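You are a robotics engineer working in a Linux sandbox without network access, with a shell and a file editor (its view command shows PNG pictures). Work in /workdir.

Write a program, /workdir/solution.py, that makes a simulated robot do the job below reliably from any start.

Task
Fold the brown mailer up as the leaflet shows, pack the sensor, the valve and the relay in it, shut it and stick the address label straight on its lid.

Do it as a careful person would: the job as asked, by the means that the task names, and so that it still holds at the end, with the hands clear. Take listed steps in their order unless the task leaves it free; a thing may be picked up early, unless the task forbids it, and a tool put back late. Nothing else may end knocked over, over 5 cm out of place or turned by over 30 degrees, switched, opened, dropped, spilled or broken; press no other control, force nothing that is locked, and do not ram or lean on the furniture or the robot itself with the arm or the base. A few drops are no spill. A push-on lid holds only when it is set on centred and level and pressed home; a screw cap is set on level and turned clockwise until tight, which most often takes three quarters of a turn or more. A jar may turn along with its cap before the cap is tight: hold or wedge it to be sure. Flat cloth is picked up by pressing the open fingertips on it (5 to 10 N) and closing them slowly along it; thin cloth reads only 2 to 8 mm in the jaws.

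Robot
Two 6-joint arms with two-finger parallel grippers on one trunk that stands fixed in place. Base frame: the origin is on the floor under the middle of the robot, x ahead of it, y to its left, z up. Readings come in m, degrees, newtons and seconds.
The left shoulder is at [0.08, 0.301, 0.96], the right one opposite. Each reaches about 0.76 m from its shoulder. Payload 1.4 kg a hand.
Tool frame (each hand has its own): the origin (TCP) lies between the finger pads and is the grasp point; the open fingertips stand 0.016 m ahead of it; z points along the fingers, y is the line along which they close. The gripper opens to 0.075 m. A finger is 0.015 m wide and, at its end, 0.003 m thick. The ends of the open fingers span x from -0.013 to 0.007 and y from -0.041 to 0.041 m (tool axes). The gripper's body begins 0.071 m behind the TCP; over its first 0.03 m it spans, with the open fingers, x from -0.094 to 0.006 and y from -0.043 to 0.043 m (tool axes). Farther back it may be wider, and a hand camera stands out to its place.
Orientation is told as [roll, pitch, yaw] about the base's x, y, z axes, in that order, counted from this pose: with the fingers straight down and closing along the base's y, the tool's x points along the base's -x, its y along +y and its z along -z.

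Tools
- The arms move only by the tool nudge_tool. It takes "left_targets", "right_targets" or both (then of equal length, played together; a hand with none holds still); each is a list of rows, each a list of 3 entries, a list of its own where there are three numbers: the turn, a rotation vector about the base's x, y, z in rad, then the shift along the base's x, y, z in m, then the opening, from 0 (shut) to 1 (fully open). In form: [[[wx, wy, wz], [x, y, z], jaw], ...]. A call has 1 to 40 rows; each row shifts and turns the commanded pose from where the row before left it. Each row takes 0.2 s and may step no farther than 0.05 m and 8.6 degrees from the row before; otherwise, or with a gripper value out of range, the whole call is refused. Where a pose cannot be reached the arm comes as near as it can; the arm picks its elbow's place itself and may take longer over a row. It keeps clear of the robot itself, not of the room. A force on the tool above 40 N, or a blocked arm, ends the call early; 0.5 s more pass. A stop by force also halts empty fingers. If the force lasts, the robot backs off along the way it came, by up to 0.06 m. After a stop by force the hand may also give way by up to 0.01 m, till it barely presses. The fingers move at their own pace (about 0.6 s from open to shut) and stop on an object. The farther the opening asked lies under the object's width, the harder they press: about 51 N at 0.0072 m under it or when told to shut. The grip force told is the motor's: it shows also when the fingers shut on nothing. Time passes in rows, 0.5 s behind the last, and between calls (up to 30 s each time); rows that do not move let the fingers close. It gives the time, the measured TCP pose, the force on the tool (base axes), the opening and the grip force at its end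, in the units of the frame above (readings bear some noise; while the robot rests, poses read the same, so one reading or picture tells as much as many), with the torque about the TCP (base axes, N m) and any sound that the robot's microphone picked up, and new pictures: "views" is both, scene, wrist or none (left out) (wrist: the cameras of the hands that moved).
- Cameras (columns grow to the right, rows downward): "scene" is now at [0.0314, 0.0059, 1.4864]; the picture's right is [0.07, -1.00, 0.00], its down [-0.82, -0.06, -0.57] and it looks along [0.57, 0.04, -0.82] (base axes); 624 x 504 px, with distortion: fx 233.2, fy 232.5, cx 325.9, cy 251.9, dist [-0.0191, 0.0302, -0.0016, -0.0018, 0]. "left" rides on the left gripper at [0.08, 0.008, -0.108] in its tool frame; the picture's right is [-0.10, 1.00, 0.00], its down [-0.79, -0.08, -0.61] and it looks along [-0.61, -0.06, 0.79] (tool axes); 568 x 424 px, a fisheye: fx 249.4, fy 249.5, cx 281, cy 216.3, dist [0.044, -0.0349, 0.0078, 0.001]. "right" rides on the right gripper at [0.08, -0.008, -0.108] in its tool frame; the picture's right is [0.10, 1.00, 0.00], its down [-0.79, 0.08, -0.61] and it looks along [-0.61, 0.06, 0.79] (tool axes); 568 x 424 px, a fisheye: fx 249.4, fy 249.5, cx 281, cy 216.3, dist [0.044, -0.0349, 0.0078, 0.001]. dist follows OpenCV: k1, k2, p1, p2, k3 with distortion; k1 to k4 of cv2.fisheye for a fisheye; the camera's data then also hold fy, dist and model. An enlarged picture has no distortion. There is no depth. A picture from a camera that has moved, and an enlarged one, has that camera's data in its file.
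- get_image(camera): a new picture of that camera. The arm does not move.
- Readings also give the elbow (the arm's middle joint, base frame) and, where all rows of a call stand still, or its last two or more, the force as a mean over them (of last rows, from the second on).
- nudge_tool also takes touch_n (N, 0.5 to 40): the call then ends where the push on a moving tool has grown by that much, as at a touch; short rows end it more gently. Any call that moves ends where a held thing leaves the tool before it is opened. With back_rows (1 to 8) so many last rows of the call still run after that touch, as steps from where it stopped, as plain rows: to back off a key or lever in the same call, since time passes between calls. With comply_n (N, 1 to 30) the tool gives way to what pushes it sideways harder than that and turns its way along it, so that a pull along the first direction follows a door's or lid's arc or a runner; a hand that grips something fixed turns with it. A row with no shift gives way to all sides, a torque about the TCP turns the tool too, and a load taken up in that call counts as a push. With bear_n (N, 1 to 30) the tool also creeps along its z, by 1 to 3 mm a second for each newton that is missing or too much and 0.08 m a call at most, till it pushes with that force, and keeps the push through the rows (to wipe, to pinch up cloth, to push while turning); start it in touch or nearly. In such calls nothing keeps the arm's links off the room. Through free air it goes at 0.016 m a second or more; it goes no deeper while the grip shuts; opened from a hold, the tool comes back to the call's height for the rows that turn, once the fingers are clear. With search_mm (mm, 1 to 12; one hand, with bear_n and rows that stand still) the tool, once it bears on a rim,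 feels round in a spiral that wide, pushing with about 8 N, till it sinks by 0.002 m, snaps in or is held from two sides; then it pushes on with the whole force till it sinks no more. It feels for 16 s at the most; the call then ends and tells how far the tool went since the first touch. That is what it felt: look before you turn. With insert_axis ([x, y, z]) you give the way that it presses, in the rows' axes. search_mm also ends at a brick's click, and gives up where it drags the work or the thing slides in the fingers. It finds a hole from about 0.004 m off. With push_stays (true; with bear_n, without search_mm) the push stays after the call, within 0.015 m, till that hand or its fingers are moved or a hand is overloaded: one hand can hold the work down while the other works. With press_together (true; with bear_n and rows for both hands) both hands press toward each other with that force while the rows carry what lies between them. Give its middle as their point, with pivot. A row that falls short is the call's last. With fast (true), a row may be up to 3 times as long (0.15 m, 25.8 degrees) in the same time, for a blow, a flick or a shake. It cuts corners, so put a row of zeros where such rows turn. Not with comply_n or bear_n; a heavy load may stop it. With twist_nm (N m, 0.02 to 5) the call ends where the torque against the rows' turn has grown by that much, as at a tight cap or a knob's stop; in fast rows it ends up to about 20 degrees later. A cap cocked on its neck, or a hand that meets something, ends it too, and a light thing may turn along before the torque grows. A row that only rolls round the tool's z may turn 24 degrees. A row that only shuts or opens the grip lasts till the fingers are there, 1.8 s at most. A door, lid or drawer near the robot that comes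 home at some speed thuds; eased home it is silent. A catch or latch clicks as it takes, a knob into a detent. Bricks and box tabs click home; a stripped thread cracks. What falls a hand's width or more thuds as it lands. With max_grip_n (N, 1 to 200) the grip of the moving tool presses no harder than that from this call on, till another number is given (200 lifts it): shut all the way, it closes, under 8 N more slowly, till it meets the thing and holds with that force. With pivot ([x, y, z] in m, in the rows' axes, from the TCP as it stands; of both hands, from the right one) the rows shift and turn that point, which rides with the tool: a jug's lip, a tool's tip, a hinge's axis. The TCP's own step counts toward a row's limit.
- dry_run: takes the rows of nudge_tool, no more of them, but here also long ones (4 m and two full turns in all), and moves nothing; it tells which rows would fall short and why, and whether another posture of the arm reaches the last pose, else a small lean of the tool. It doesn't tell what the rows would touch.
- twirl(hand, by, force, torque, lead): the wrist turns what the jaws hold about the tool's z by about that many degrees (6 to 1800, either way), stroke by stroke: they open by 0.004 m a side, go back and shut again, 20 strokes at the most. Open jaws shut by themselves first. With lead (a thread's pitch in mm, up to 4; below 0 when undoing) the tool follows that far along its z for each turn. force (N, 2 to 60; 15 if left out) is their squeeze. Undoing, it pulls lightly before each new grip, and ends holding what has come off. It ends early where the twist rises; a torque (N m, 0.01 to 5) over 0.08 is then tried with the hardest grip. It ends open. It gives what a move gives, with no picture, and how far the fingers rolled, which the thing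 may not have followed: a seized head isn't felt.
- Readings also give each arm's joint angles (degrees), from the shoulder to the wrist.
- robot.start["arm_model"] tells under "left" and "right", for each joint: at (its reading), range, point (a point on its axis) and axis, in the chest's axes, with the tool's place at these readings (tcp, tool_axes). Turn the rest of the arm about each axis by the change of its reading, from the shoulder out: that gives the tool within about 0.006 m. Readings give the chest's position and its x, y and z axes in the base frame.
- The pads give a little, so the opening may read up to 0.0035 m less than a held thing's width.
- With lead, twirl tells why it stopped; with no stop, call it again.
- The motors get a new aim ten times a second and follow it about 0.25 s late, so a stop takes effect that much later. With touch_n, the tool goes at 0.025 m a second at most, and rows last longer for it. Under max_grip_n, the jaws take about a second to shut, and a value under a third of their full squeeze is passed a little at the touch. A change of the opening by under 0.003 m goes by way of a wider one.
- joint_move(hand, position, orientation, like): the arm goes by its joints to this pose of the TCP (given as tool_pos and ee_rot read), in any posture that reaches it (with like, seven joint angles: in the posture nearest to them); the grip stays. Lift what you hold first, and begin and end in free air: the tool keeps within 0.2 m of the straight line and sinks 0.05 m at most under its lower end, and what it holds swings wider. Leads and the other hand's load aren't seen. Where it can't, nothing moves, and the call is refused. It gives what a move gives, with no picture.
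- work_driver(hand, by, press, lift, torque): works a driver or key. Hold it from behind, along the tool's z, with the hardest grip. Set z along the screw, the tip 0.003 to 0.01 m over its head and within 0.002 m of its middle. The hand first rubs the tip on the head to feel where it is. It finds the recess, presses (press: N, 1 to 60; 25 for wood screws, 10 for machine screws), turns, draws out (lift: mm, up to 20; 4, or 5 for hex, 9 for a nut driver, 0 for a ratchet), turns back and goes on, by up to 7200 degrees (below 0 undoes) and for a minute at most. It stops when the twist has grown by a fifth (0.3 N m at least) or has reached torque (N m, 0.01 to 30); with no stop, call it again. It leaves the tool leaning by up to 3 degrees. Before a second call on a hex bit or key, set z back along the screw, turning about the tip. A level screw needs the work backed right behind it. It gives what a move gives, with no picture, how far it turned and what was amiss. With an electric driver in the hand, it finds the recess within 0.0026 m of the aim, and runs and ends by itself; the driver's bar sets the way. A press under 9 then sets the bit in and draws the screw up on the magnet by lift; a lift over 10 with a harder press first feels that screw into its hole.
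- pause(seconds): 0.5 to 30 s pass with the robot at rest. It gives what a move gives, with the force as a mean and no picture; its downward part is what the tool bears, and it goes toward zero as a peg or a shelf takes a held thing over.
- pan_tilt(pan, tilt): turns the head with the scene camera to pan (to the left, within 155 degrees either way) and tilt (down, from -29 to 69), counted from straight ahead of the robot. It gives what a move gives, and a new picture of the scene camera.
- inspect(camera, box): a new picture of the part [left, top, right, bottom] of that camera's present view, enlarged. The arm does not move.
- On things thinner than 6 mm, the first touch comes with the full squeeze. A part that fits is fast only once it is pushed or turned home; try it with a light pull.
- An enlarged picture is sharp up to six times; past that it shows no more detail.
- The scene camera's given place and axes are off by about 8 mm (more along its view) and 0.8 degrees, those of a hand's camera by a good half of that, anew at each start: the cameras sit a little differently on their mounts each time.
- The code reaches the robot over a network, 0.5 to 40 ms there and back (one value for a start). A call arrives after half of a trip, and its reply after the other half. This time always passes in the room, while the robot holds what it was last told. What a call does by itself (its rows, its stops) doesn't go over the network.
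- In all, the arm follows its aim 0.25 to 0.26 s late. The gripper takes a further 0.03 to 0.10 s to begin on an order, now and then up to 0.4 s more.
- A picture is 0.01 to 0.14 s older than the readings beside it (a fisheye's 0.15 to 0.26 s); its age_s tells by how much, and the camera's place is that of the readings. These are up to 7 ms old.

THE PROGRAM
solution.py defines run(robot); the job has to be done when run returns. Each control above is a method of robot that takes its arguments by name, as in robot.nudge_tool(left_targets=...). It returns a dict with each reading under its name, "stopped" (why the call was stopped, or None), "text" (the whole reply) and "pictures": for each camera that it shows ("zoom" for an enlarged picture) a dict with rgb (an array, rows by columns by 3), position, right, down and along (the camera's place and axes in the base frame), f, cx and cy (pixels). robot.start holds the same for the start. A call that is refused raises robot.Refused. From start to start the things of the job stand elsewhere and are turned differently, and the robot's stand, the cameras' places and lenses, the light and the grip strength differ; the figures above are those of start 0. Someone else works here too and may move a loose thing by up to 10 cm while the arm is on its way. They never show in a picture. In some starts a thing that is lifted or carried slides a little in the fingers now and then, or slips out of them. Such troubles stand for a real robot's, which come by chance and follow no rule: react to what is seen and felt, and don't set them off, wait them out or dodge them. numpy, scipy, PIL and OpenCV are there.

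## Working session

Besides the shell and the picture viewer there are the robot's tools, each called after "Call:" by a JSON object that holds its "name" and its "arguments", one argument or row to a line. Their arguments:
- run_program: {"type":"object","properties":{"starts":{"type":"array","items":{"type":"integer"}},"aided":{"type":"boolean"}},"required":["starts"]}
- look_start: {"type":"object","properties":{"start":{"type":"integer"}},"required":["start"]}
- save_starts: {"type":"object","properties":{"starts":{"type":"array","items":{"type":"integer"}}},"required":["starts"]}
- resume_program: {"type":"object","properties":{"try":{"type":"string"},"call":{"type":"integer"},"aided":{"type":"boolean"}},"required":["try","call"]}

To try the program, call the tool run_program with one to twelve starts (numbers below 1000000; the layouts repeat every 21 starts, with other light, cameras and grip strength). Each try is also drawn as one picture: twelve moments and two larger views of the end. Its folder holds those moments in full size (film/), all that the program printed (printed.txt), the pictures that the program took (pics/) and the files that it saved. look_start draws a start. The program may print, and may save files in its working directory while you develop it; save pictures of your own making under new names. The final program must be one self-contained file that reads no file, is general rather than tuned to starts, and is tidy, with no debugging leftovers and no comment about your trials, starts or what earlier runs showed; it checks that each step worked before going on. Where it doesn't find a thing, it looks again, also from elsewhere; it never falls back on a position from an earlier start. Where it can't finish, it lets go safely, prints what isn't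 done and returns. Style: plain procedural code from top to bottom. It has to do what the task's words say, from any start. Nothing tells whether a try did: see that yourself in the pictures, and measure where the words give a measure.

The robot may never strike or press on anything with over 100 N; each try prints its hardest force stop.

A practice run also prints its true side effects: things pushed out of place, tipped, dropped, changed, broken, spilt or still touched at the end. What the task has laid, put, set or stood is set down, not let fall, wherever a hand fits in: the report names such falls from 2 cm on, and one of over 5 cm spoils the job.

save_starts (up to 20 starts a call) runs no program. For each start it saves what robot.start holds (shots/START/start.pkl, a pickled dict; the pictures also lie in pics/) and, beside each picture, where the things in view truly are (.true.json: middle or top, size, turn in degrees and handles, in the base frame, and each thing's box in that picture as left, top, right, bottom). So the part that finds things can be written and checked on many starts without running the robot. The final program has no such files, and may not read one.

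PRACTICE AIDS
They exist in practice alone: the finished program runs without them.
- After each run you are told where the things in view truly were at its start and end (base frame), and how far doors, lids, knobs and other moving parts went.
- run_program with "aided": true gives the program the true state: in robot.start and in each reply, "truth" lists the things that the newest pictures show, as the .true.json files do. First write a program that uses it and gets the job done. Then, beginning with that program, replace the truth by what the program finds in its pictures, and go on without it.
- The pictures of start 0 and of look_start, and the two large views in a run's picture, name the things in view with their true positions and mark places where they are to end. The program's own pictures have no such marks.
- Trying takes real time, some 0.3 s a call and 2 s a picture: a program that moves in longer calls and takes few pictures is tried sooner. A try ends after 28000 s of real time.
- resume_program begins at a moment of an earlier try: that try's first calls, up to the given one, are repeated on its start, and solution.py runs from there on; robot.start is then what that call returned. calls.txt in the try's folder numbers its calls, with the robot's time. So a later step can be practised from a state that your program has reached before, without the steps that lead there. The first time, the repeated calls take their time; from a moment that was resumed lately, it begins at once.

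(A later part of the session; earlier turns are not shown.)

```bash
cd /workdir; cat runs/*start1/printed.txt; cat runs/*start1/calls.txt | head -12
```

```text
{'stopped': None, 'text': 'every row is in reach', 'every row is in reach': '', 'pictures': {}}
left hand would fall short: row 1 (row 1: joint 4 at its end (1 is at the shoulder); short by 0.794 m and 0.0 degrees; no clear posture reaches the last pose from here)
every row is in reach
time: 0.8
left_tool_pos: [0.3522, 0.2594, 0.954]
left_ee_rot: [0.1, 0.0, -0.1]
left_contact_force: [-0.6, -0.3, 0.9]
left_mean force: [-0.12, 0.24, -0.3]
left_wrist_torque: [-0.02, -0.04, -0.02]
left_finger_gap: 0.075
left_gripper_force: 0.0
left_joint angles: [6.9, 14.8, 0.0, 93.8, 71.4, 90.1, 6.8]
left_elbow: [0.1472, 0.2907, 1.2133]
right_tool_pos: [0.293, -0.4107, 0.9522]
right_ee_rot: [0.0, 0.9, -0.5]
right_contact_force: [-0.8, 0.6, -1.2]
right_mean force: [0.08, 0.02, 0.26]
right_wrist_torque: [0.02, 0.02, -0.04]
right_finger_gap: 0.0748
right_gripper_force: 0.0
right_joint angles: [-21.6, 6.9, 0.0, 103.8, 70.2, 90.3, -21.1]
right_elbow: [0.1071, -0.3166, 1.2226]
left joints allow a turn about the tool's z of: [130.0, -110.0]
chest position: [-0.0002, 0.0001, 0.96]
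chest axes: [[1.0, 0.0, 0.0], [0.0, 1.0, 0.0], [0.0, 0.0, 1.0]]
head pan, tilt: [2.0, 51.9]
dict_keys(['stopped', 'text', 'time', 'left_tool_pos', 'left_ee_rot', 'left_contact_force', 'left_mean force', 'left_wrist_torque', 'left_finger_gap', 'left_gripper_force', 'left_joint angles', 'left_elbow', 'right_tool_pos', 'right_ee_rot', 'right_contact_force', 'right_mean force', 'right_wrist_torque', 'right_finger_gap', 'right_gripper_force', 'right_joint angles', 'right_elbow', "left joints allow a turn about the tool's z of", 'chest position', 'chest axes', 'head pan, tilt', 'pictures'])
[0.3522, 0.2594, 0.954] [0.1, 0.0, -0.1]
[0.3522, 0.2594, 0.954] [0.1, 0.0, -0.1]
[0.3522, 0.2594, 0.954] [0.1, 0.0, -0.1]
time: 5.3
left_tool_pos: [0.3485, 0.0695, 0.9979]
left_ee_rot: [-0.7, -0.3, -0.5]
left_contact_force: [-3.6, 2.1, -2.2]
left_wrist_torque: [-0.05, -0.02, -0.05]
left_finger_gap: 0.075
left_gripper_force: 0.0
left_joint angles: [34.6, 30.8, 0.0, 61.1, 87.4, 89.6, 34.1]
left_elbow: [0.1862, 0.2114, 1.1865]
left hand out of reach, approached as far as the arm can: row 8 (row 8: joint 4 at its end (1 is at the shoulder); short by 0.018 m and 0.0 degrees)
right_tool_pos: [0.293, -0.4107, 0.9522]
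right_ee_rot: [0.0, 0.9, -0.5]
right_contact_force: [-0.5, 0.8, -0.5]
right_wrist_torque: [-0.01, 0.04, 0.0]
right_finger_gap: 0.0748
right_gripper_force: 0.1
right_joint angles: [-21.6, 6.9, 0.0, 103.8, 70.2, 90.3, -21.1]
right_elbow: [0.1071, -0.3166, 1.2226]
left joints allow a turn about the tool's z of: [10.0, -80.0]
chest position: [-0.0002, 0.0001, 0.96]
chest axes: [[1.0, 0.0, 0.0], [0.0, 1.0, 0.0], [0.0, 0.0, 1.0]]
head pan, tilt: [2.0, 51.9]
7.444037675857544
[0.3486, 0.0694, 0.9979] [-0.7, -0.3, -0.3]
[0.3486, 0.0693, 0.9979] [-0.7, -0.3, -0.3]
[0.3486, 0.0693, 0.998] [-0.7, -0.3, -0.3]
[0.3486, 0.0692, 0.9979] [-0.7, -0.3, -0.3] [-1.3, 1.3, 0.1]
[0.3486, 0.0691, 0.9978] [-0.7, -0.3, -0.3] [-0.1, 0.2, 1.5]
[0.3498, 0.0686, 0.9969] [-0.9, -0.6, -0.2] [0.8, 0.1, 2.0]
[0.3496, 0.0685, 0.994] [-0.8, -0.4, -0.3] [1.5, -0.4, 1.5]
[0.3492, 0.0687, 0.9905] [-0.7, -0.3, -0.3] [2.0, 0.0, 1.9]
[0.3499, 0.0684, 0.9887] [-0.7, -0.3, -0.3] [2.0, -0.5, 2.2]
[0.3496, 0.0683, 0.9864] [-0.6, -0.2, -0.2] [2.0, -0.9, 1.1]
[0.349, 0.0685, 0.9828] [-0.5, 0.0, -0.2] [1.7, -1.4, 1.8]
[0.3495, 0.0682, 0.9827] [-0.6, -0.1, -0.2] [0.0, 0.7, 1.1]
[0.3495, 0.0682, 0.9828] [-0.5, -0.1, -0.2] [0.8, 0.5, 0.1]
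[0.3489, 0.0686, 0.983] [-0.4, 0.1, -0.2] [-0.7, 0.7, -1.3]
[0.3479, 0.0691, 0.9846] [-0.3, 0.2, -0.2] [-2.7, 1.7, -1.0]
[0.3485, 0.0688, 0.9875] [-0.5, 0.0, -0.2] [-3.3, 1.6, -1.3]
[0.3486, 0.0688, 0.9902] [-0.5, -0.1, -0.2] [-2.9, 1.1, -1.9]
[0.3476, 0.0692, 0.9915] [-0.4, 0.1, -0.2] [-1.4, 1.9, -2.0]
[0.3483, 0.0689, 0.9952] [-0.6, -0.2, -0.2] [-1.9, 2.1, -2.5]
[0.348, 0.0694, 0.9957] [-0.5, -0.1, -0.2] [-1.9, 0.8, 0.0]
[0.349, 0.0703, 0.9956] [-0.6, -0.1, 0.0] [-0.7, 0.3, 0.5]
[0.3493, 0.0707, 0.9956] [-0.6, -0.1, 0.0] [0.2, -1.6, 1.7]
[0.3492, 0.071, 0.9955] [-0.6, -0.1, 0.0] [1.5, -1.2, 0.9]
[0.3481, 0.0726, 0.9938] [-0.3, 0.3, 0.1] [2.3, -2.2, 1.5]
[0.3482, 0.0751, 0.9922] [0.0, 0.6, 0.1] [2.8, -2.8, 1.3]
[0.3474, 0.0777, 0.9897] [0.3, 1.1, 0.1] [3.2, -2.4, 1.7]
[0.348, 0.0791, 0.99] [0.2, 1.0, 0.1] [2.8, -2.3, 1.2]
[0.3479, 0.0798, 0.9902] [0.2, 1.0, 0.1] [1.0, -0.7, 0.8]
[0.3476, 0.0794, 0.9903] [0.2, 1.0, 0.1] [0.9, -0.3, -0.5]
[0.3473, 0.0787, 0.9903] [0.2, 1.0, 0.0] [-0.9, 0.3, 0.3]
[0.3474, 0.0776, 0.9912] [0.1, 0.8, -0.1] [-0.8, 2.4, -2.0]
[0.3481, 0.0768, 0.9924] [-0.1, 0.6, -0.1] [-2.2, 1.7, -2.7]
[0.3483, 0.0747, 0.9937] [-0.3, 0.3, -0.1] [-2.2, 2.2, -1.8]
[0.3487, 0.0729, 0.9957] [-0.5, -0.1, -0.1] [-2.4, 2.4, -2.2]
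[0.3477, 0.0709, 0.9959] [-0.5, -0.1, -0.1] [-3.2, 2.0, -2.7]
[0.3495, 0.0694, 0.9978] [-0.8, -0.5, -0.1] [-2.9, 2.6, -2.0]
[0.3501, 0.0689, 0.9968] [-0.7, -0.4, -0.1] [-3.5, 2.3, -2.3]
[0.3522, 0.0684, 0.9974] [-0.8, -0.5, 0.0] [-3.2, 1.8, -2.8]
[0.3535, 0.068, 0.9963] [-0.8, -0.5, 0.1] [-3.7, 2.3, -2.5]
[0.3556, 0.0671, 0.996] [-0.9, -0.6, 0.1] [-3.7, 2.2, -2.0]
[0.3566, 0.067, 0.9955] [-0.8, -0.5, 0.1] [-3.7, 1.8, -1.1]
[0.3567, 0.0669, 0.9955] [-0.8, -0.6, 0.1] [-2.5, 1.0, -1.9]
[0.3568, 0.0669, 0.9955] [-0.8, -0.6, 0.1] [-3.2, 1.7, -1.6]
[0.3568, 0.067, 0.9955] [-0.8, -0.6, 0.1] [-2.1, 1.0, -1.7]
[0.3568, 0.067, 0.9955] [-0.9, -0.6, 0.1] [-0.8, -0.3, 1.4]
[0.3563, 0.0673, 0.9951] [-0.8, -0.5, 0.1] [0.6, -1.6, 1.2]
[0.3543, 0.0678, 0.993] [-0.5, -0.1, 0.0] [2.5, -1.6, 1.7]
[0.3528, 0.0684, 0.9908] [-0.3, 0.3, 0.0] [2.9, -1.4, 1.2]
[0.3514, 0.0688, 0.9886] [-0.1, 0.6, -0.1] [2.7, -1.7, 0.7]
[0.3501, 0.0692, 0.9867] [0.1, 0.8, -0.1] [3.4, -3.1, 1.5]
[0.3486, 0.0702, 0.9872] [0.1, 0.8, 0.0] [3.1, -2.5, 1.4]
48.329519271850586
taken
1 0.1 s dry_run
2 0.1 s dry_run
3 0.1 s dry_run
4 0.8 s nudge_tool
5 1.5 s nudge_tool
6 2.2 s nudge_tool
7 2.9 s nudge_tool
8 5.3 s nudge_tool
9 6.0 s nudge_tool
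10 6.7 s nudge_tool
11 7.4 s nudge_tool
12 8.2 s nudge_tool
```

Call:
{"name": "run_program", "arguments": {
  "starts": [1],
  "aided": true
}}

```text
start 1: the program ran to its end; ended at 20 s after 31 calls; force stops 0; side effects: none; picture: runs/004_start1/film.png
truly, at the start (base frame, m): brown mailer middle [0.411, 0.009, 0.741], turned -79.0 degrees; sensor middle [0.532, 0.277, 0.748], turned 169.0 degrees; brown mailer inside top [0.415, 0.01, 0.743], turned -79.0 degrees; valve middle [0.412, 0.402, 0.749], turned -170.0 degrees; relay middle [0.496, 0.401, 0.75], turned -95.0 degrees; address label middle [0.513, -0.358, 0.815], turned -112.0 degrees; brown mailer left inner wall middle [0.375, 0.203, 0.741], turned to 0.0 degrees (shut 90.0, open 0.0); brown mailer left wall top middle [0.381, 0.168, 0.741], turned to 0.0 degrees (shut 90.0, open 0.0); brown mailer left outer wall middle [0.388, 0.133, 0.741], turned to -0.0 degrees (shut 90.0, open 0.0); brown mailer left front ear middle [0.301, 0.107, 0.741], turned to -0.0 degrees (shut 90.0, open 0.0); brown mailer left back ear middle [0.478, 0.14, 0.741], turned to 0.0 degrees (shut 90.0, open 0.0); label feeder middle [0.548, -0.372, 0.777], turned -112.0 degrees; brown mailer left lid wing middle [0.57, 0.147, 0.741], turned to 0.0 degrees (shut 90.0, open 0.0); brown mailer front wall middle [0.321, -0.008, 0.741], turned to 0.0 degrees (shut 90.0, open 0.0); brown mailer right inner wall middle [0.447, -0.185, 0.741], turned to 0.0 degrees (shut 90.0, open 0.0); brown mailer back wall middle [0.501, 0.026, 0.741], turned to -0.0 degrees (shut 90.0, open 0.0)
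truly, at the end (base frame, m): brown mailer middle [0.411, 0.009, 0.741], turned -79.0 degrees; sensor middle [0.532, 0.277, 0.748], turned 169.0 degrees; brown mailer inside top [0.415, 0.01, 0.743], turned -79.0 degrees; valve middle [0.412, 0.402, 0.749], turned -170.0 degrees; relay middle [0.496, 0.401, 0.75], turned -95.0 degrees; address label middle [0.513, -0.358, 0.815], turned -112.0 degrees; label feeder middle [0.548, -0.372, 0.777], turned -112.0 degrees; brown mailer right inner wall middle [0.447, -0.185, 0.741], turned to 0.0 degrees (shut 90.0, open 0.0); brown mailer right front ear middle [0.343, -0.122, 0.741], turned to -0.0 degrees (shut 90.0, open 0.0); brown mailer right wall top middle [0.44, -0.15, 0.741], turned to 0.0 degrees (shut 90.0, open 0.0); brown mailer front wall middle [0.321, -0.008, 0.741], turned to 0.0 degrees (shut 90.0, open 0.0); brown mailer back wall middle [0.501, 0.026, 0.741], turned to -0.0 degrees (shut 90.0, open 0.0); brown mailer right outer wall middle [0.434, -0.115, 0.741], turned to -0.0 degrees (shut 90.0, open 0.0); brown mailer left outer wall middle [0.388, 0.133, 0.741], turned to -0.0 degrees (shut 90.0, open 0.0); brown mailer right back ear middle [0.521, -0.089, 0.741], turned to 0.0 degrees (shut 90.0, open 0.0); brown mailer left front ear middle [0.301, 0.107, 0.741], turned to -0.0 degrees (shut 90.0, open 0.0)
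truly, parts that move: brown mailer left inner wall turns from 90 (shut) to 0 (open) degrees: 0 at the start, 0 to 0 on the way, 0 at the end; brown mailer left wall top turns from 90 (shut) to 0 (open) degrees: 0 at the start, 0 to 0 on the way, 0 at the end; brown mailer left outer wall turns from 90 (shut) to 0 (open) degrees: -0 at the start, -0 to -0 on the way, -0 at the end; brown mailer left front ear turns from 90 (shut) to 0 (open) degrees: -0 at the start, -0 to -0 on the way, -0 at the end; brown mailer left back ear turns from 90 (shut) to 0 (open) degrees: 0 at the start, 0 to 0 on the way, 0 at the end; brown mailer left lid wing turns from 90 (shut) to 0 (open) degrees: 0 at the start, 0 to 0 on the way, 0 at the end; brown mailer front wall turns from 90 (shut) to 0 (open) degrees: 0 at the start, 0 to 0 on the way, 0 at the end; brown mailer right inner wall turns from 90 (shut) to 0 (open) degrees: 0 at the start, 0 to 0 on the way, 0 at the end
 left [0.417, 0.0035, 1.0939] [0.6, -68.8, -0.8] F [-1.0, 1.9, -1.5] gap 0.075 t 5.3
 left [0.4171, 0.0037, 1.0944] [1.1, -68.9, -1.2] F [-1.3, 2.0, -2.0] gap 0.0001 t 7.5
 left [0.4181, -0.0012, 1.1014] [-57.0, -89.2, -12.7] F [-1.1, 0.1, 0.6] gap 0.0749 t 11.2
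 left [0.418, -0.0013, 1.1015] [-53.4, -89.3, -16.5] F [-1.3, 0.5, 0.3] gap 0.0001 t 13.5
 left [0.4211, 0.0001, 1.1077] [90.4, 0.0, -160.1] F [1.3, -0.2, 1.5] gap 0.0751 t 17.8
 left [0.421, 0.0, 1.1074] [90.4, 0.0, -160.1] F [0.5, 0.3, 1.5] gap 0.0002 t 20.1
```

View /workdir/scratch/m.png

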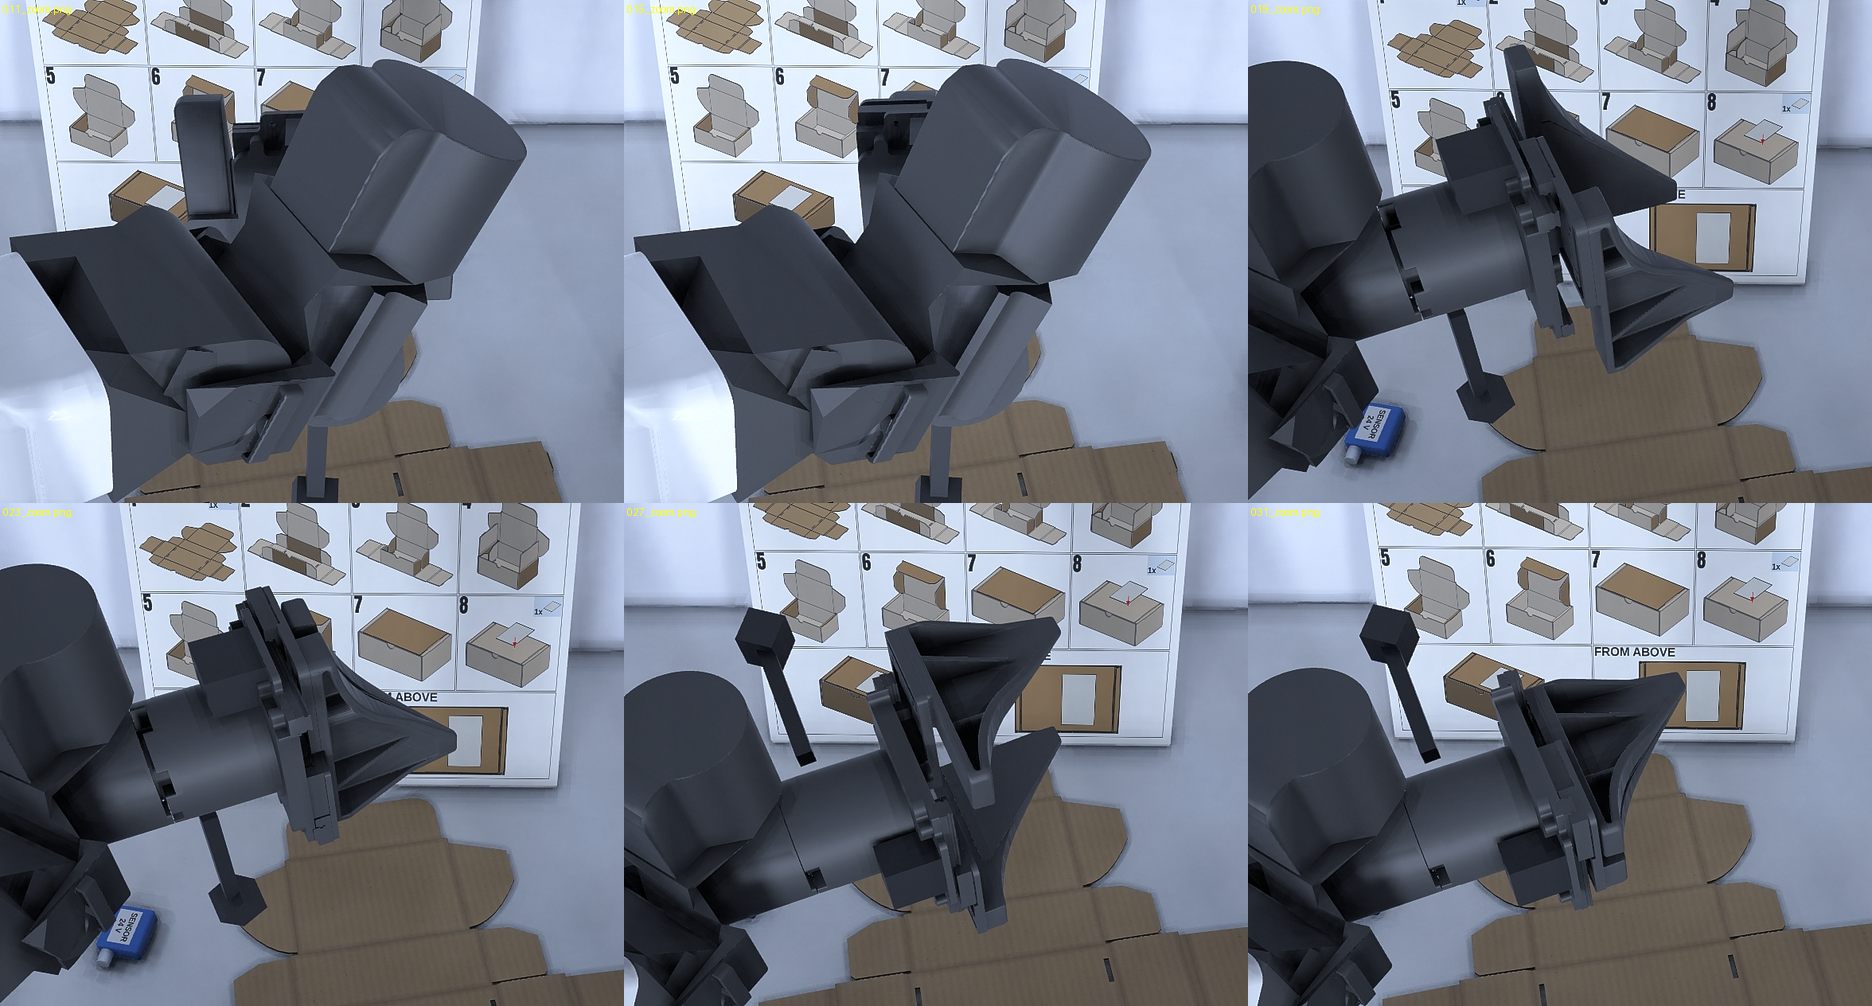

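```bash
cd /workdir && cat > dev/rect.py <<'EOF'
import json,numpy as np,cv2,glob
fs=sorted(glob.glob('runs/004_start1/pics/00[2-7]_zoom.png'))
c=np.array([0.411,0.009,0.743]); a=np.radians(-79)
X=np.array([np.cos(a),np.sin(a),0]); Y=np.array([-np.sin(a),np.cos(a),0])
S=3000
xs=np.arange(-0.26,0.26,1/S); ys=np.arange(0.32,-0.15,-1/S)
gx,gy=np.meshgrid(xs,ys); P=c+gx[...,None]*X+gy[...,None]*Y
acc=np.zeros(P.shape); w=np.zeros(P.shape[:2])
for f in fs:
    j=json.load(open(f[:-3]+'json')); im=cv2.imread(f)
    q=P-j['position']; z=q@j['along']
    u=(j['cx']+j['f']*(q@j['right'])/z).astype('f'); v=(j['cy']+j['f']*(q@j['down'])/z).astype('f')
    m=np.clip(np.minimum(np.minimum(u,im.shape[1]-1-u),np.minimum(v,im.shape[0]-1-v)),0,30)
    acc+=cv2.remap(im,u,v,cv2.INTER_CUBIC)*m[...,None]; w+=m
o=(acc/np.maximum(w,1e-6)[...,None]*1.5).clip(0,255).astype('uint8')
cv2.imwrite('scratch/rect_raw.png',o)
for x in np.arange(-0.25,0.26,0.05):
    u=int((x+0.26)*S); cv2.line(o,(u,0),(u,15),(0,255,255)); cv2.putText(o,'%.2f'%x,(u,30),0,0.5,(0,255,255))
cv2.imwrite('scratch/rect.png',o)
EOF
python3 dev/rect.py
```

```text
(no output)
```

View /workdir/scratch/rect.png

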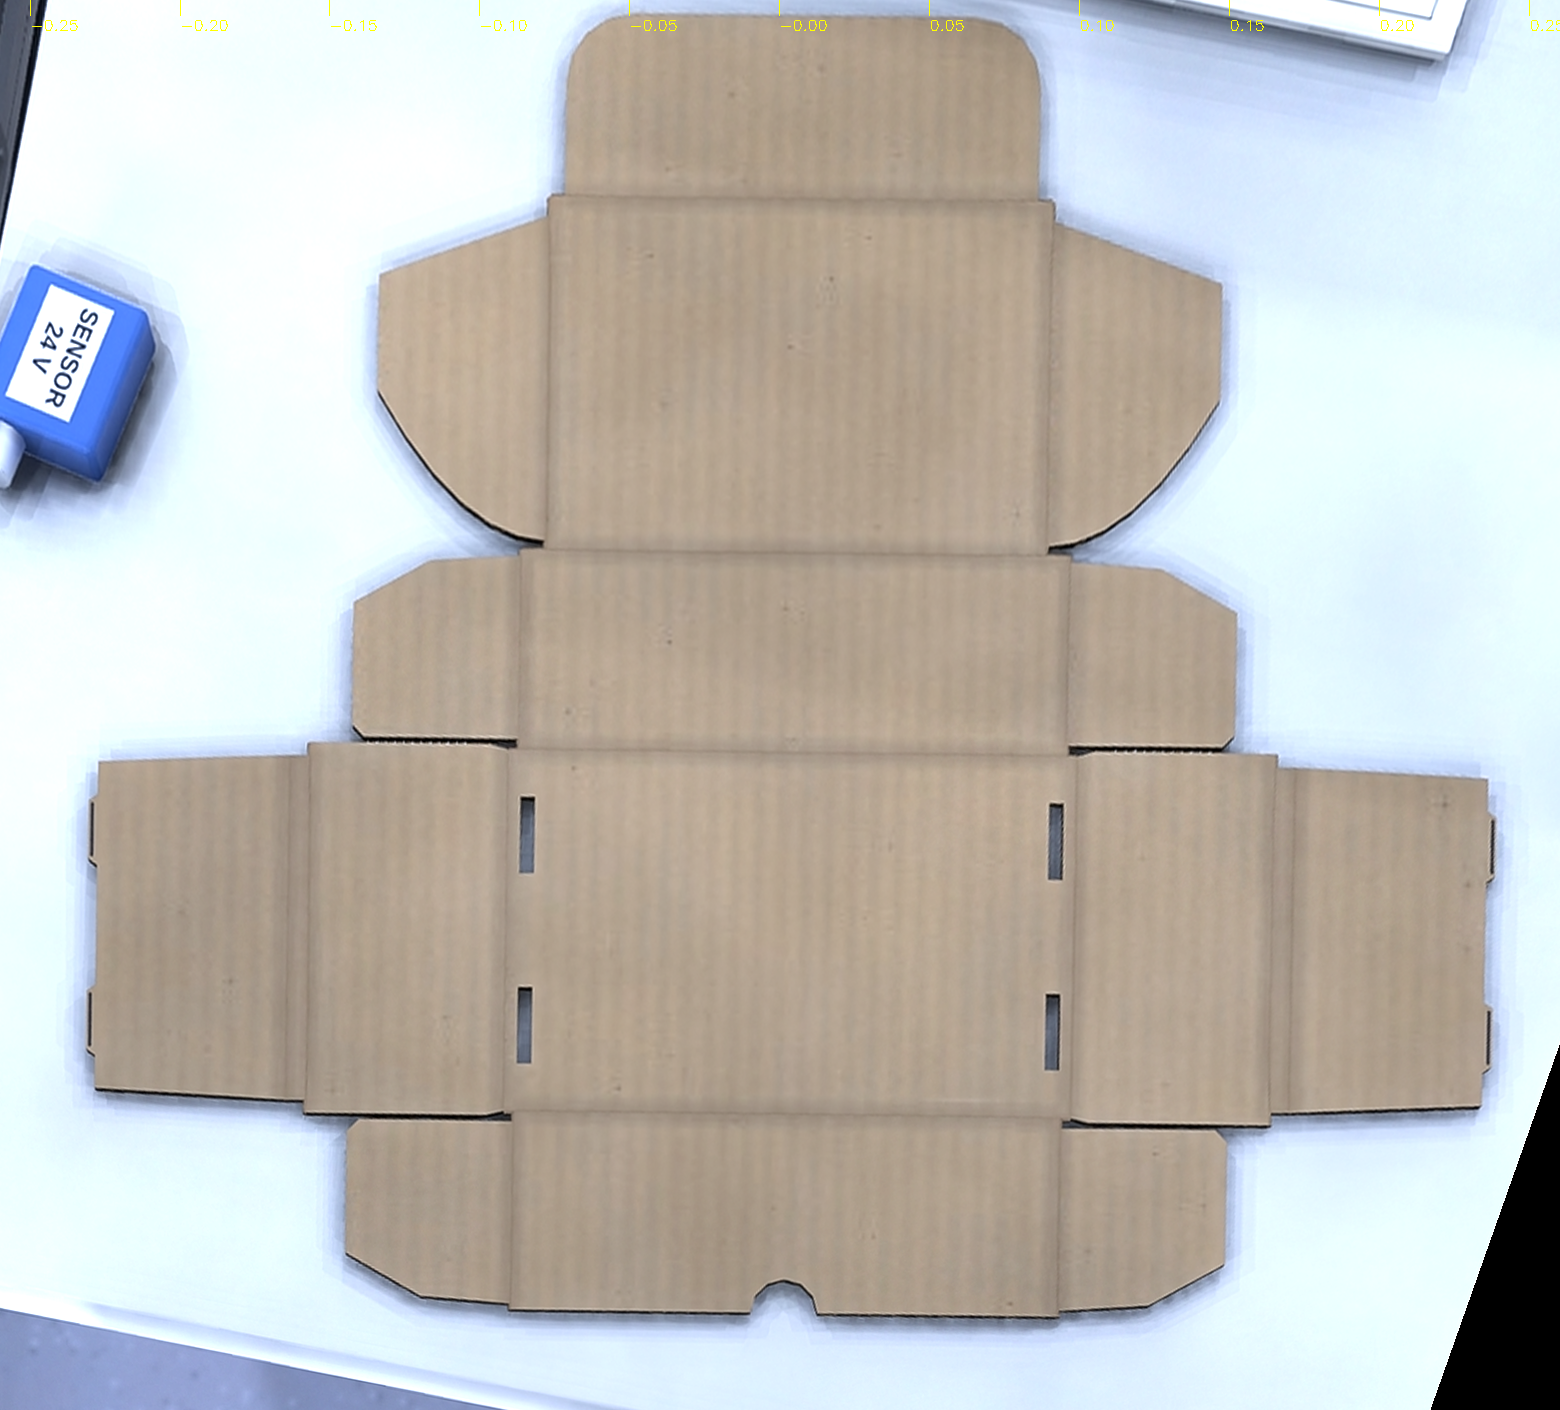

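```bash
cd /workdir && cat > dev/kin.py <<'EOF'
import numpy as np, pickle
from scipy.spatial.transform import Rotation as Rot
for s in (0,1,5):
    st=pickle.load(open(f'shots/{s}/start.pkl','rb'))
    for h in ('left','right'):
        m=st['arm_model'][h]
        P=np.array(m['point']); A=np.array(m['axis']); at=np.array(m['at']); tcp=np.array(m['tcp']); T=np.array(m['tool_axes']).T
        ref=np.array([0,0,0,90,90,90,0.])
        for j in range(7):
            if j==2: continue
            R=Rot.from_rotvec(A[j]*np.radians(ref[j]-at[j])).as_matrix()
            for k in range(j+1,7): P[k]=P[j]+R@(P[k]-P[j]); A[k]=R@A[k]
            tcp=P[j]+R@(tcp-P[j]); T=R@T
        print(s,h,st['chest position'],np.round(P[[0,1,3,4,5,6]],4).tolist(),np.round(A[[0,1,3,4,5,6]],2).tolist(),tcp.round(4),T.round(3).tolist())
for s in range(20):
    st=pickle.load(open(f'shots/{s}/start.pkl','rb'))
    print(s,st['chest position'],st['left_tool_pos'],st['right_tool_pos'],st['head pan, tilt'],st['pictures']['scene']['position'],st['pictures']['scene']['f'],st['pictures']['scene']['rgb'].shape,st['pictures']['left']['f'],st['pictures']['left']['rgb'].shape)
EOF
python3 dev/kin.py
```

```text
0 left [0.0, 0.0, 0.9598] [[0.06, 0.3, -0.0409], [0.08, 0.3, 0.0], [0.08, 0.3, 0.264], [0.3251, 0.3, 0.324], [0.3645, 0.3, 0.25], [0.3249, 0.3, 0.2147]] [[0.0, 0.0, -1.0], [-0.0, 1.0, 0.0], [-0.0, 1.0, 0.0], [-0.0, 1.0, -0.0], [1.0, 0.0, -0.0], [0.0, 0.0, 1.0]] [0.281  0.3    0.0837] [[-1.0, 0.0, -0.0], [0.0, 1.0, -0.0], [0.0, -0.0, -1.0]]
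0 right [0.0, 0.0, 0.9598] [[0.06, -0.3, -0.0409], [0.08, -0.3, 0.0], [0.08, -0.3, 0.264], [0.325, -0.3, 0.324], [0.3645, -0.3, 0.25], [0.325, -0.3, 0.2147]] [[0.0, 0.0, 1.0], [-0.0, 1.0, 0.0], [-0.0, 1.0, 0.0], [-0.0, 1.0, 0.0], [-1.0, 0.0, -0.0], [0.0, -0.0, -1.0]] [ 0.281  -0.3     0.0837] [[-1.0, 0.0, 0.0], [0.0, 1.0, -0.0], [-0.0, -0.0, -1.0]]
1 left [-0.0002, 0.0001, 0.96] [[0.06, 0.3, -0.0409], [0.0799, 0.3, -0.0], [0.08, 0.3, 0.264], [0.325, 0.3, 0.324], [0.3645, 0.3, 0.25], [0.325, 0.2999, 0.2147]] [[0.0, 0.0, -1.0], [0.0, 1.0, 0.0], [0.0, 1.0, -0.0], [0.0, 1.0, -0.0], [1.0, -0.0, -0.0], [0.0, 0.0, 1.0]] [0.281  0.3    0.0837] [[-1.0, 0.0, -0.0], [0.0, 1.0, -0.0], [0.0, -0.0, -1.0]]
1 right [-0.0002, 0.0001, 0.96] [[0.06, -0.3, -0.0409], [0.08, -0.2999, 0.0], [0.08, -0.3, 0.264], [0.325, -0.3, 0.3241], [0.3644, -0.3, 0.25], [0.325, -0.3, 0.2147]] [[0.0, 0.0, 1.0], [-0.0, 1.0, 0.0], [-0.0, 1.0, -0.0], [-0.0, 1.0, 0.0], [-1.0, -0.0, 0.0], [-0.0, 0.0, -1.0]] [ 0.281  -0.3     0.0837] [[-1.0, 0.0, -0.0], [-0.0, 1.0, 0.0], [0.0, 0.0, -1.0]]
5 left [0.0, -0.0001, 0.96] [[0.06, 0.3, -0.0409], [0.08, 0.3, 0.0], [0.08, 0.3, 0.264], [0.325, 0.3, 0.324], [0.3645, 0.3, 0.25], [0.325, 0.3, 0.2147]] [[0.0, 0.0, -1.0], [0.0, 1.0, 0.0], [0.0, 1.0, -0.0], [0.0, 1.0, -0.0], [1.0, -0.0, -0.0], [0.0, 0.0, 1.0]] [0.281  0.3    0.0837] [[-1.0, -0.0, -0.0], [0.0, 1.0, -0.0], [0.0, -0.0, -1.0]]
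5 right [0.0, -0.0001, 0.96] [[0.06, -0.3, -0.0409], [0.08, -0.3, 0.0], [0.08, -0.3, 0.264], [0.325, -0.3, 0.324], [0.3645, -0.3, 0.25], [0.325, -0.3, 0.2147]] [[0.0, 0.0, 1.0], [-0.0, 1.0, 0.0], [-0.0, 1.0, -0.0], [-0.0, 1.0, 0.0], [-1.0, -0.0, 0.0], [-0.0, 0.0, -1.0]] [ 0.281  -0.3     0.0837] [[-1.0, -0.0, -0.0], [-0.0, 1.0, 0.0], [0.0, -0.0, -1.0]]
0 [0.0, 0.0, 0.9598] [0.3039, 0.3213, 0.9539] [0.3099, -0.3677, 0.9528] [4.3, 55.5] [0.0314 0.0059 1.4864] 233.2 (504, 624, 3) 249.4 (424, 568, 3)
1 [-0.0002, 0.0001, 0.96] [0.3521, 0.2592, 0.954] [0.293, -0.4108, 0.9522] [2.0, 51.9] [0.0356 0.0029 1.4913] 269.2 (504, 624, 3) 249.4 (424, 568, 3)
2 [0.0002, -0.0, 0.9601] [0.2755, 0.2832, 0.9529] [0.2696, -0.0194, 0.9556] [13.3, 61.3] [0.0222 0.0161 1.4789] 250.7 (504, 624, 3) 249.4 (424, 568, 3)
3 [-0.0, 0.0001, 0.96] [0.2518, 0.4767, 0.9758] [0.3174, -0.1006, 0.9551] [-14.3, 52.4] [ 0.0326 -0.0201  1.4907] 321.3 (504, 624, 3) 249.4 (424, 568, 3)
4 [-0.0001, -0.0002, 0.9602] [0.2673, 0.4549, 1.003] [0.2897, -0.1656, 0.9792] [0.5, 60.3] [2.5500e-02 6.0000e-04 1.4801e+00] 303.7 (504, 624, 3) 249.4 (424, 568, 3)
5 [0.0, -0.0001, 0.96] [0.3418, 0.4984, 0.9551] [0.344, -0.1914, 0.9551] [-4.0, 59.9] [ 0.0258 -0.005   1.4807] 236.9 (504, 624, 3) 249.4 (424, 568, 3)
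6 [0.0, 0.0, 0.9599] [0.2691, 0.4531, 0.9877] [0.3161, -0.5322, 0.9575] [-2.9, 53.6] [ 0.0337 -0.004   1.489 ] 310.1 (504, 624, 3) 249.4 (424, 568, 3)
7 [0.0, 0.0, 0.9599] [0.3348, 0.2535, 1.0021] [0.2681, -0.0295, 0.9792] [3.0, 62.5] [0.0226 0.0036 1.4775] 315.6 (504, 624, 3) 249.4 (424, 568, 3)
8 [0.0002, 0.0, 0.9601] [0.3216, 0.5254, 0.9559] [0.3136, -0.1092, 0.9922] [-12.2, 59.7] [ 0.0246 -0.0153  1.4809] 288.0 (504, 624, 3) 249.4 (424, 568, 3)
9 [0.0, -0.0001, 0.9599] [0.3708, 0.2512, 0.9551] [0.3134, -0.1089, 0.955] [0.0, 60.9] [ 0.0247 -0.      1.4793] 238.1 (504, 624, 3) 249.4 (424, 568, 3)
10 [0.0001, -0.0001, 0.9602] [0.2186, 0.5102, 0.9847] [0.2715, -0.0209, 0.9555] [3.8, 57.7] [0.0287 0.005  1.4835] 250.2 (504, 624, 3) 249.4 (424, 568, 3)
11 [0.0001, -0.0002, 0.96] [0.3517, 0.2359, 0.9544] [0.2605, -0.074, 1.0109] [-4.5, 59.1] [ 0.0294 -0.006   1.4772] 247.4 (504, 624, 3) 249.4 (424, 568, 3)
12 [0.0001, -0.0001, 0.9599] [0.3375, 0.2044, 0.9546] [0.2546, -0.0942, 1.0072] [-10.8, 61.8] [ 0.0223 -0.0131  1.4783] 316.2 (504, 624, 3) 249.4 (424, 568, 3)
13 [-0.0001, 0.0, 0.9601] [0.3312, 0.5155, 0.9556] [0.2478, -0.1128, 1.021] [1.6, 50.7] [0.037  0.0024 1.4931] 297.5 (504, 624, 3) 249.4 (424, 568, 3)
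14 [0.0, 0.0001, 0.9601] [0.2592, 0.4686, 0.9531] [0.2988, -0.1468, 0.9791] [-10.1, 60.6] [ 0.024  -0.0125  1.4798] 240.3 (504, 624, 3) 249.4 (424, 568, 3)
15 [0.0, -0.0001, 0.9601] [0.2777, 0.4374, 0.9534] [0.3542, -0.2405, 0.9789] [-13.3, 49.7] [ 0.0358 -0.0194  1.4946] 285.4 (504, 624, 3) 249.4 (424, 568, 3)
16 [-0.0, -0.0001, 0.96] [0.2985, 0.3541, 0.9897] [0.2704, -0.0061, 0.9561] [12.0, 64.0] [0.0192 0.0138 1.4757] 333.9 (504, 624, 3) 249.4 (424, 568, 3)
17 [-0.0002, -0.0004, 0.9599] [0.2821, 0.4332, 0.9507] [0.3662, -0.2003, 0.9551] [-20.5, 54.0] [ 0.0282 -0.0277  1.4884] 236.2 (504, 624, 3) 249.4 (424, 568, 3)
18 [-0.0001, 0.0, 0.9601] [0.3721, 0.2822, 0.9542] [0.2709, -0.0263, 0.9544] [-2.3, 63.0] [ 0.0218 -0.0027  1.4768] 291.0 (504, 624, 3) 249.4 (424, 568, 3)
19 [-0.0, -0.0, 0.9601] [0.3128, 0.111, 0.9554] [0.35, -0.2311, 0.9545] [-5.1, 54.5] [ 0.0324 -0.0069  1.4878] 278.2 (504, 624, 3) 249.4 (424, 568, 3)
```

```bash
cd /workdir && cat > dev/core1.py <<'EOF'
import numpy as np, json, time, pickle
import cv2
from scipy.spatial.transform import Rotation as Rot
np.set_printoptions(precision=4,suppress=True,linewidth=200)
R0=np.diag([-1.,1,-1])
G={}
SIGN={'left':1,'right':-1}
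def rv(w): return Rot.from_rotvec(w).as_matrix()
def Rx(d): return rv([np.radians(d),0,0])
def Ry(d): return rv([0,np.radians(d),0])
def Rz(d): return rv([0,0,np.radians(d)])
def fk(h,q):
    s=SIGN[h]; A=Rz(-s*q[0]); 
    p=np.array([0.06,0.3*s,0.96])+A@([0.02,0,0]+Ry(q[1])@[0,0,0.264]+Ry(q[1]+q[2]-90)@[0.245,0,0.06]+Ry(q[1]+q[2]+q[3]-180)@[0,0,-0.074])
    R=A@Ry(q[1]+q[2]+q[3]-180)@Rx(s*(q[4]-90))@Rz(s*q[5])@R0
    return p+R@[0.044,0,0.1663],R
def ik(h,p,R):
    s=SIGN[h]; w=p-R@[0.044,0,0.1663]-[0.06,0.3*s,0.96]
    yaw=np.degrees(np.arctan2(w[1],w[0]))
    b,a,c=Rot.from_matrix(Rz(-yaw)@R@R0).as_euler('YXZ',degrees=True)
    v=Rz(-yaw)@w-[0.02,0,0]-Ry(b)@[0,0,-0.074]
    d=np.hypot(v[0],v[2]); L=np.hypot(0.245,0.06)
    e=np.degrees(np.arccos(np.clip((d*d-0.264**2-L*L)/(2*0.264*L),-1,1)))
    q2=np.degrees(np.arctan2(v[0],v[2])-np.arctan2(L*np.sin(np.radians(e)),0.264+L*np.cos(np.radians(e))))
    q3=e+np.degrees(np.arctan2(0.06,0.245))
    return np.array([-s*yaw,q2,q3,b+180-q2-q3,s*a+90,s*c])
def joints(h): return np.delete(np.array(G['r'][h+'_joint angles']),2)
def meas(h):
    r=G['r']; return np.array(r[h+'_tool_pos']), Rot.from_euler('xyz',r[h+'_ee_rot'],degrees=True).as_matrix()@R0
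def init(robot):
    G['robot']=robot; G['r']=robot.start; G['cmd']={h:meas(h) for h in ('left','right')}; G['jaw']={h:min(1,robot.start[h+'_finger_gap']/0.075) for h in ('left','right')}
def seg(a,b,jaw,step,n=None):
    w=Rot.from_matrix(b[1]@a[1].T).as_rotvec(); d=b[0]-a[0]
    n=n or int(max(np.linalg.norm(d)/step,np.linalg.norm(w)/0.13))+1
    return [[list(w/n),list(d/n),jaw]]*n
def path(h,poses,jaw=None,step=0.03,n=None,**kw):
    if jaw is not None: G['jaw'][h]=jaw
    rows=[]; a=G['cmd'][h]
    for b in poses:
        b=(np.array(b[0],float),a[1] if b[1] is None else b[1]); rows+=seg(a,b,G['jaw'][h],step,n); a=b
    while rows:
        G['r']=r=G['robot'].nudge_tool(**{h+'_targets':rows[:40]},**kw); rows=rows[40:]
        if r['stopped']: break
    G['cmd'][h]=a
    ex=[l for l in r['text'].split('\n') if not l.startswith(('left_','right_','time','chest','head','left joints','right joints'))]
    if ex: print('  !',r['stopped'],ex)
    if r['stopped'] or 'out of reach' in r['text']: G['cmd'][h]=meas(h)
    return r
def go(h,p,R=None,**kw): return path(h,[(p,R)],**kw)
def show(h,tag=''):
    r=G['r']; c=G['cmd'][h]; m=meas(h)
    print(tag,h,'p',m[0],'cmd-p',((c[0]-m[0])*1000).round(1),'dq',(ik(h,*c)-joints(h)).round(1),'F',r[h+'_contact_force'],'gap',r[h+'_finger_gap'],'t',r['time'])
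def truth(r):
    return {t['name'].replace('brown mailer ',''):t for t in r.get('truth',[])}
def angles(r):
    T=truth(r); print('   ',{k:v['now'] for k,v in T.items() if 'now' in v and abs(v['now'])>0.5},[(T[k]['centre'],T[k]['yaw'],T[k]['tilt']) for k in T if k=='brown mailer'])
def zoom(p,half=0.15,cam='scene'):
    c=G['cam']; q=np.array(p)-c['position']; z=q@c['along']
    u=c['cx']+c['f']*q@c['right']/z; v=c['cy']+c['f']*q@c['down']/z; s=c['f']*half/z
    r=G['robot'].inspect(camera='scene',box=[int(u-s),int(v-s*0.8),int(u+s),int(v+s*0.8)]); angles(r); return r
def setbox(c,yaw):
    G['B']=(np.array([c[0],c[1],0.74]),Rz(yaw))
def B(x,y,z): return G['B'][0]+G['B'][1]@np.array([x,y,z])/1000
def inB(p): return (G['B'][1].T@(p-G['B'][0])*1000).round(1)
def tool(z,y):
    z=np.array(z,float); z/=np.linalg.norm(z); y=np.array(y,float); y=y-z*(y@z); y/=np.linalg.norm(y)
    return G['B'][1]@np.column_stack([np.cross(y,z),y,z])
def at(p,R,pt): return (p-R@np.array(pt)/1000,R)
def sd(a): return np.sin(np.radians(a))
def cd(a): return np.cos(np.radians(a))
EOF
cat > dev/e2.py <<'EOF'
def run(robot):
    init(robot); G['cam']=robot.start['pictures']['scene']
    setbox([0.411,0.009],-79)
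    print(ik('left',*meas('left')),joints('left'),ik('right',*meas('right')),joints('right'))
    R=tool([-sd(30),0,-cd(30)],[0,-1,0]); tip=[-3,0,16]
    print(ik('right',*at(B(60,0,3),R,tip)))
    path('right',[at(B(60,0,120),R,tip),at(B(60,0,30),R,tip)],jaw=0); show('right')
    for z in (15,8,3,-2,-7,-12):
        path('right',[at(B(60,0,z),R,tip)]); show('right',z); print(inB(meas('right')[0]+meas('right')[1]@tip/1000))
    R=tool([sd(25),0,-cd(25)],[-1,0,0]); tip=[-3,37.5,16]
    path('left',[at(B(-245,0,120),R,tip),at(B(-245,0,30),R,tip)],jaw=1); show('left')
    def rep(tag):
        show('left',tag); print(inB(meas('left')[0]+meas('left')[1]@tip/1000))
    for z in (15,8,3,-2,-7):
        path('left',[at(B(-245,0,z),R,tip)]); rep(z)
    zoom(B(-200,0,0)); robot.get_image(camera='left')
    for x in (-230,-222,-214):
        path('left',[at(B(x,0,-5),R,tip)],step=0.004); rep(x)
    zoom(B(-200,0,0)); robot.get_image(camera='left')
    for z in (5,15,25):
        path('left',[at(B(-212,0,z),R,tip)],step=0.004); rep(z); zoom(B(-200,0,0))
    robot.get_image(camera='left')
EOF
cat dev/core1.py dev/e2.py > solution.py
```

```text
(no output)
```

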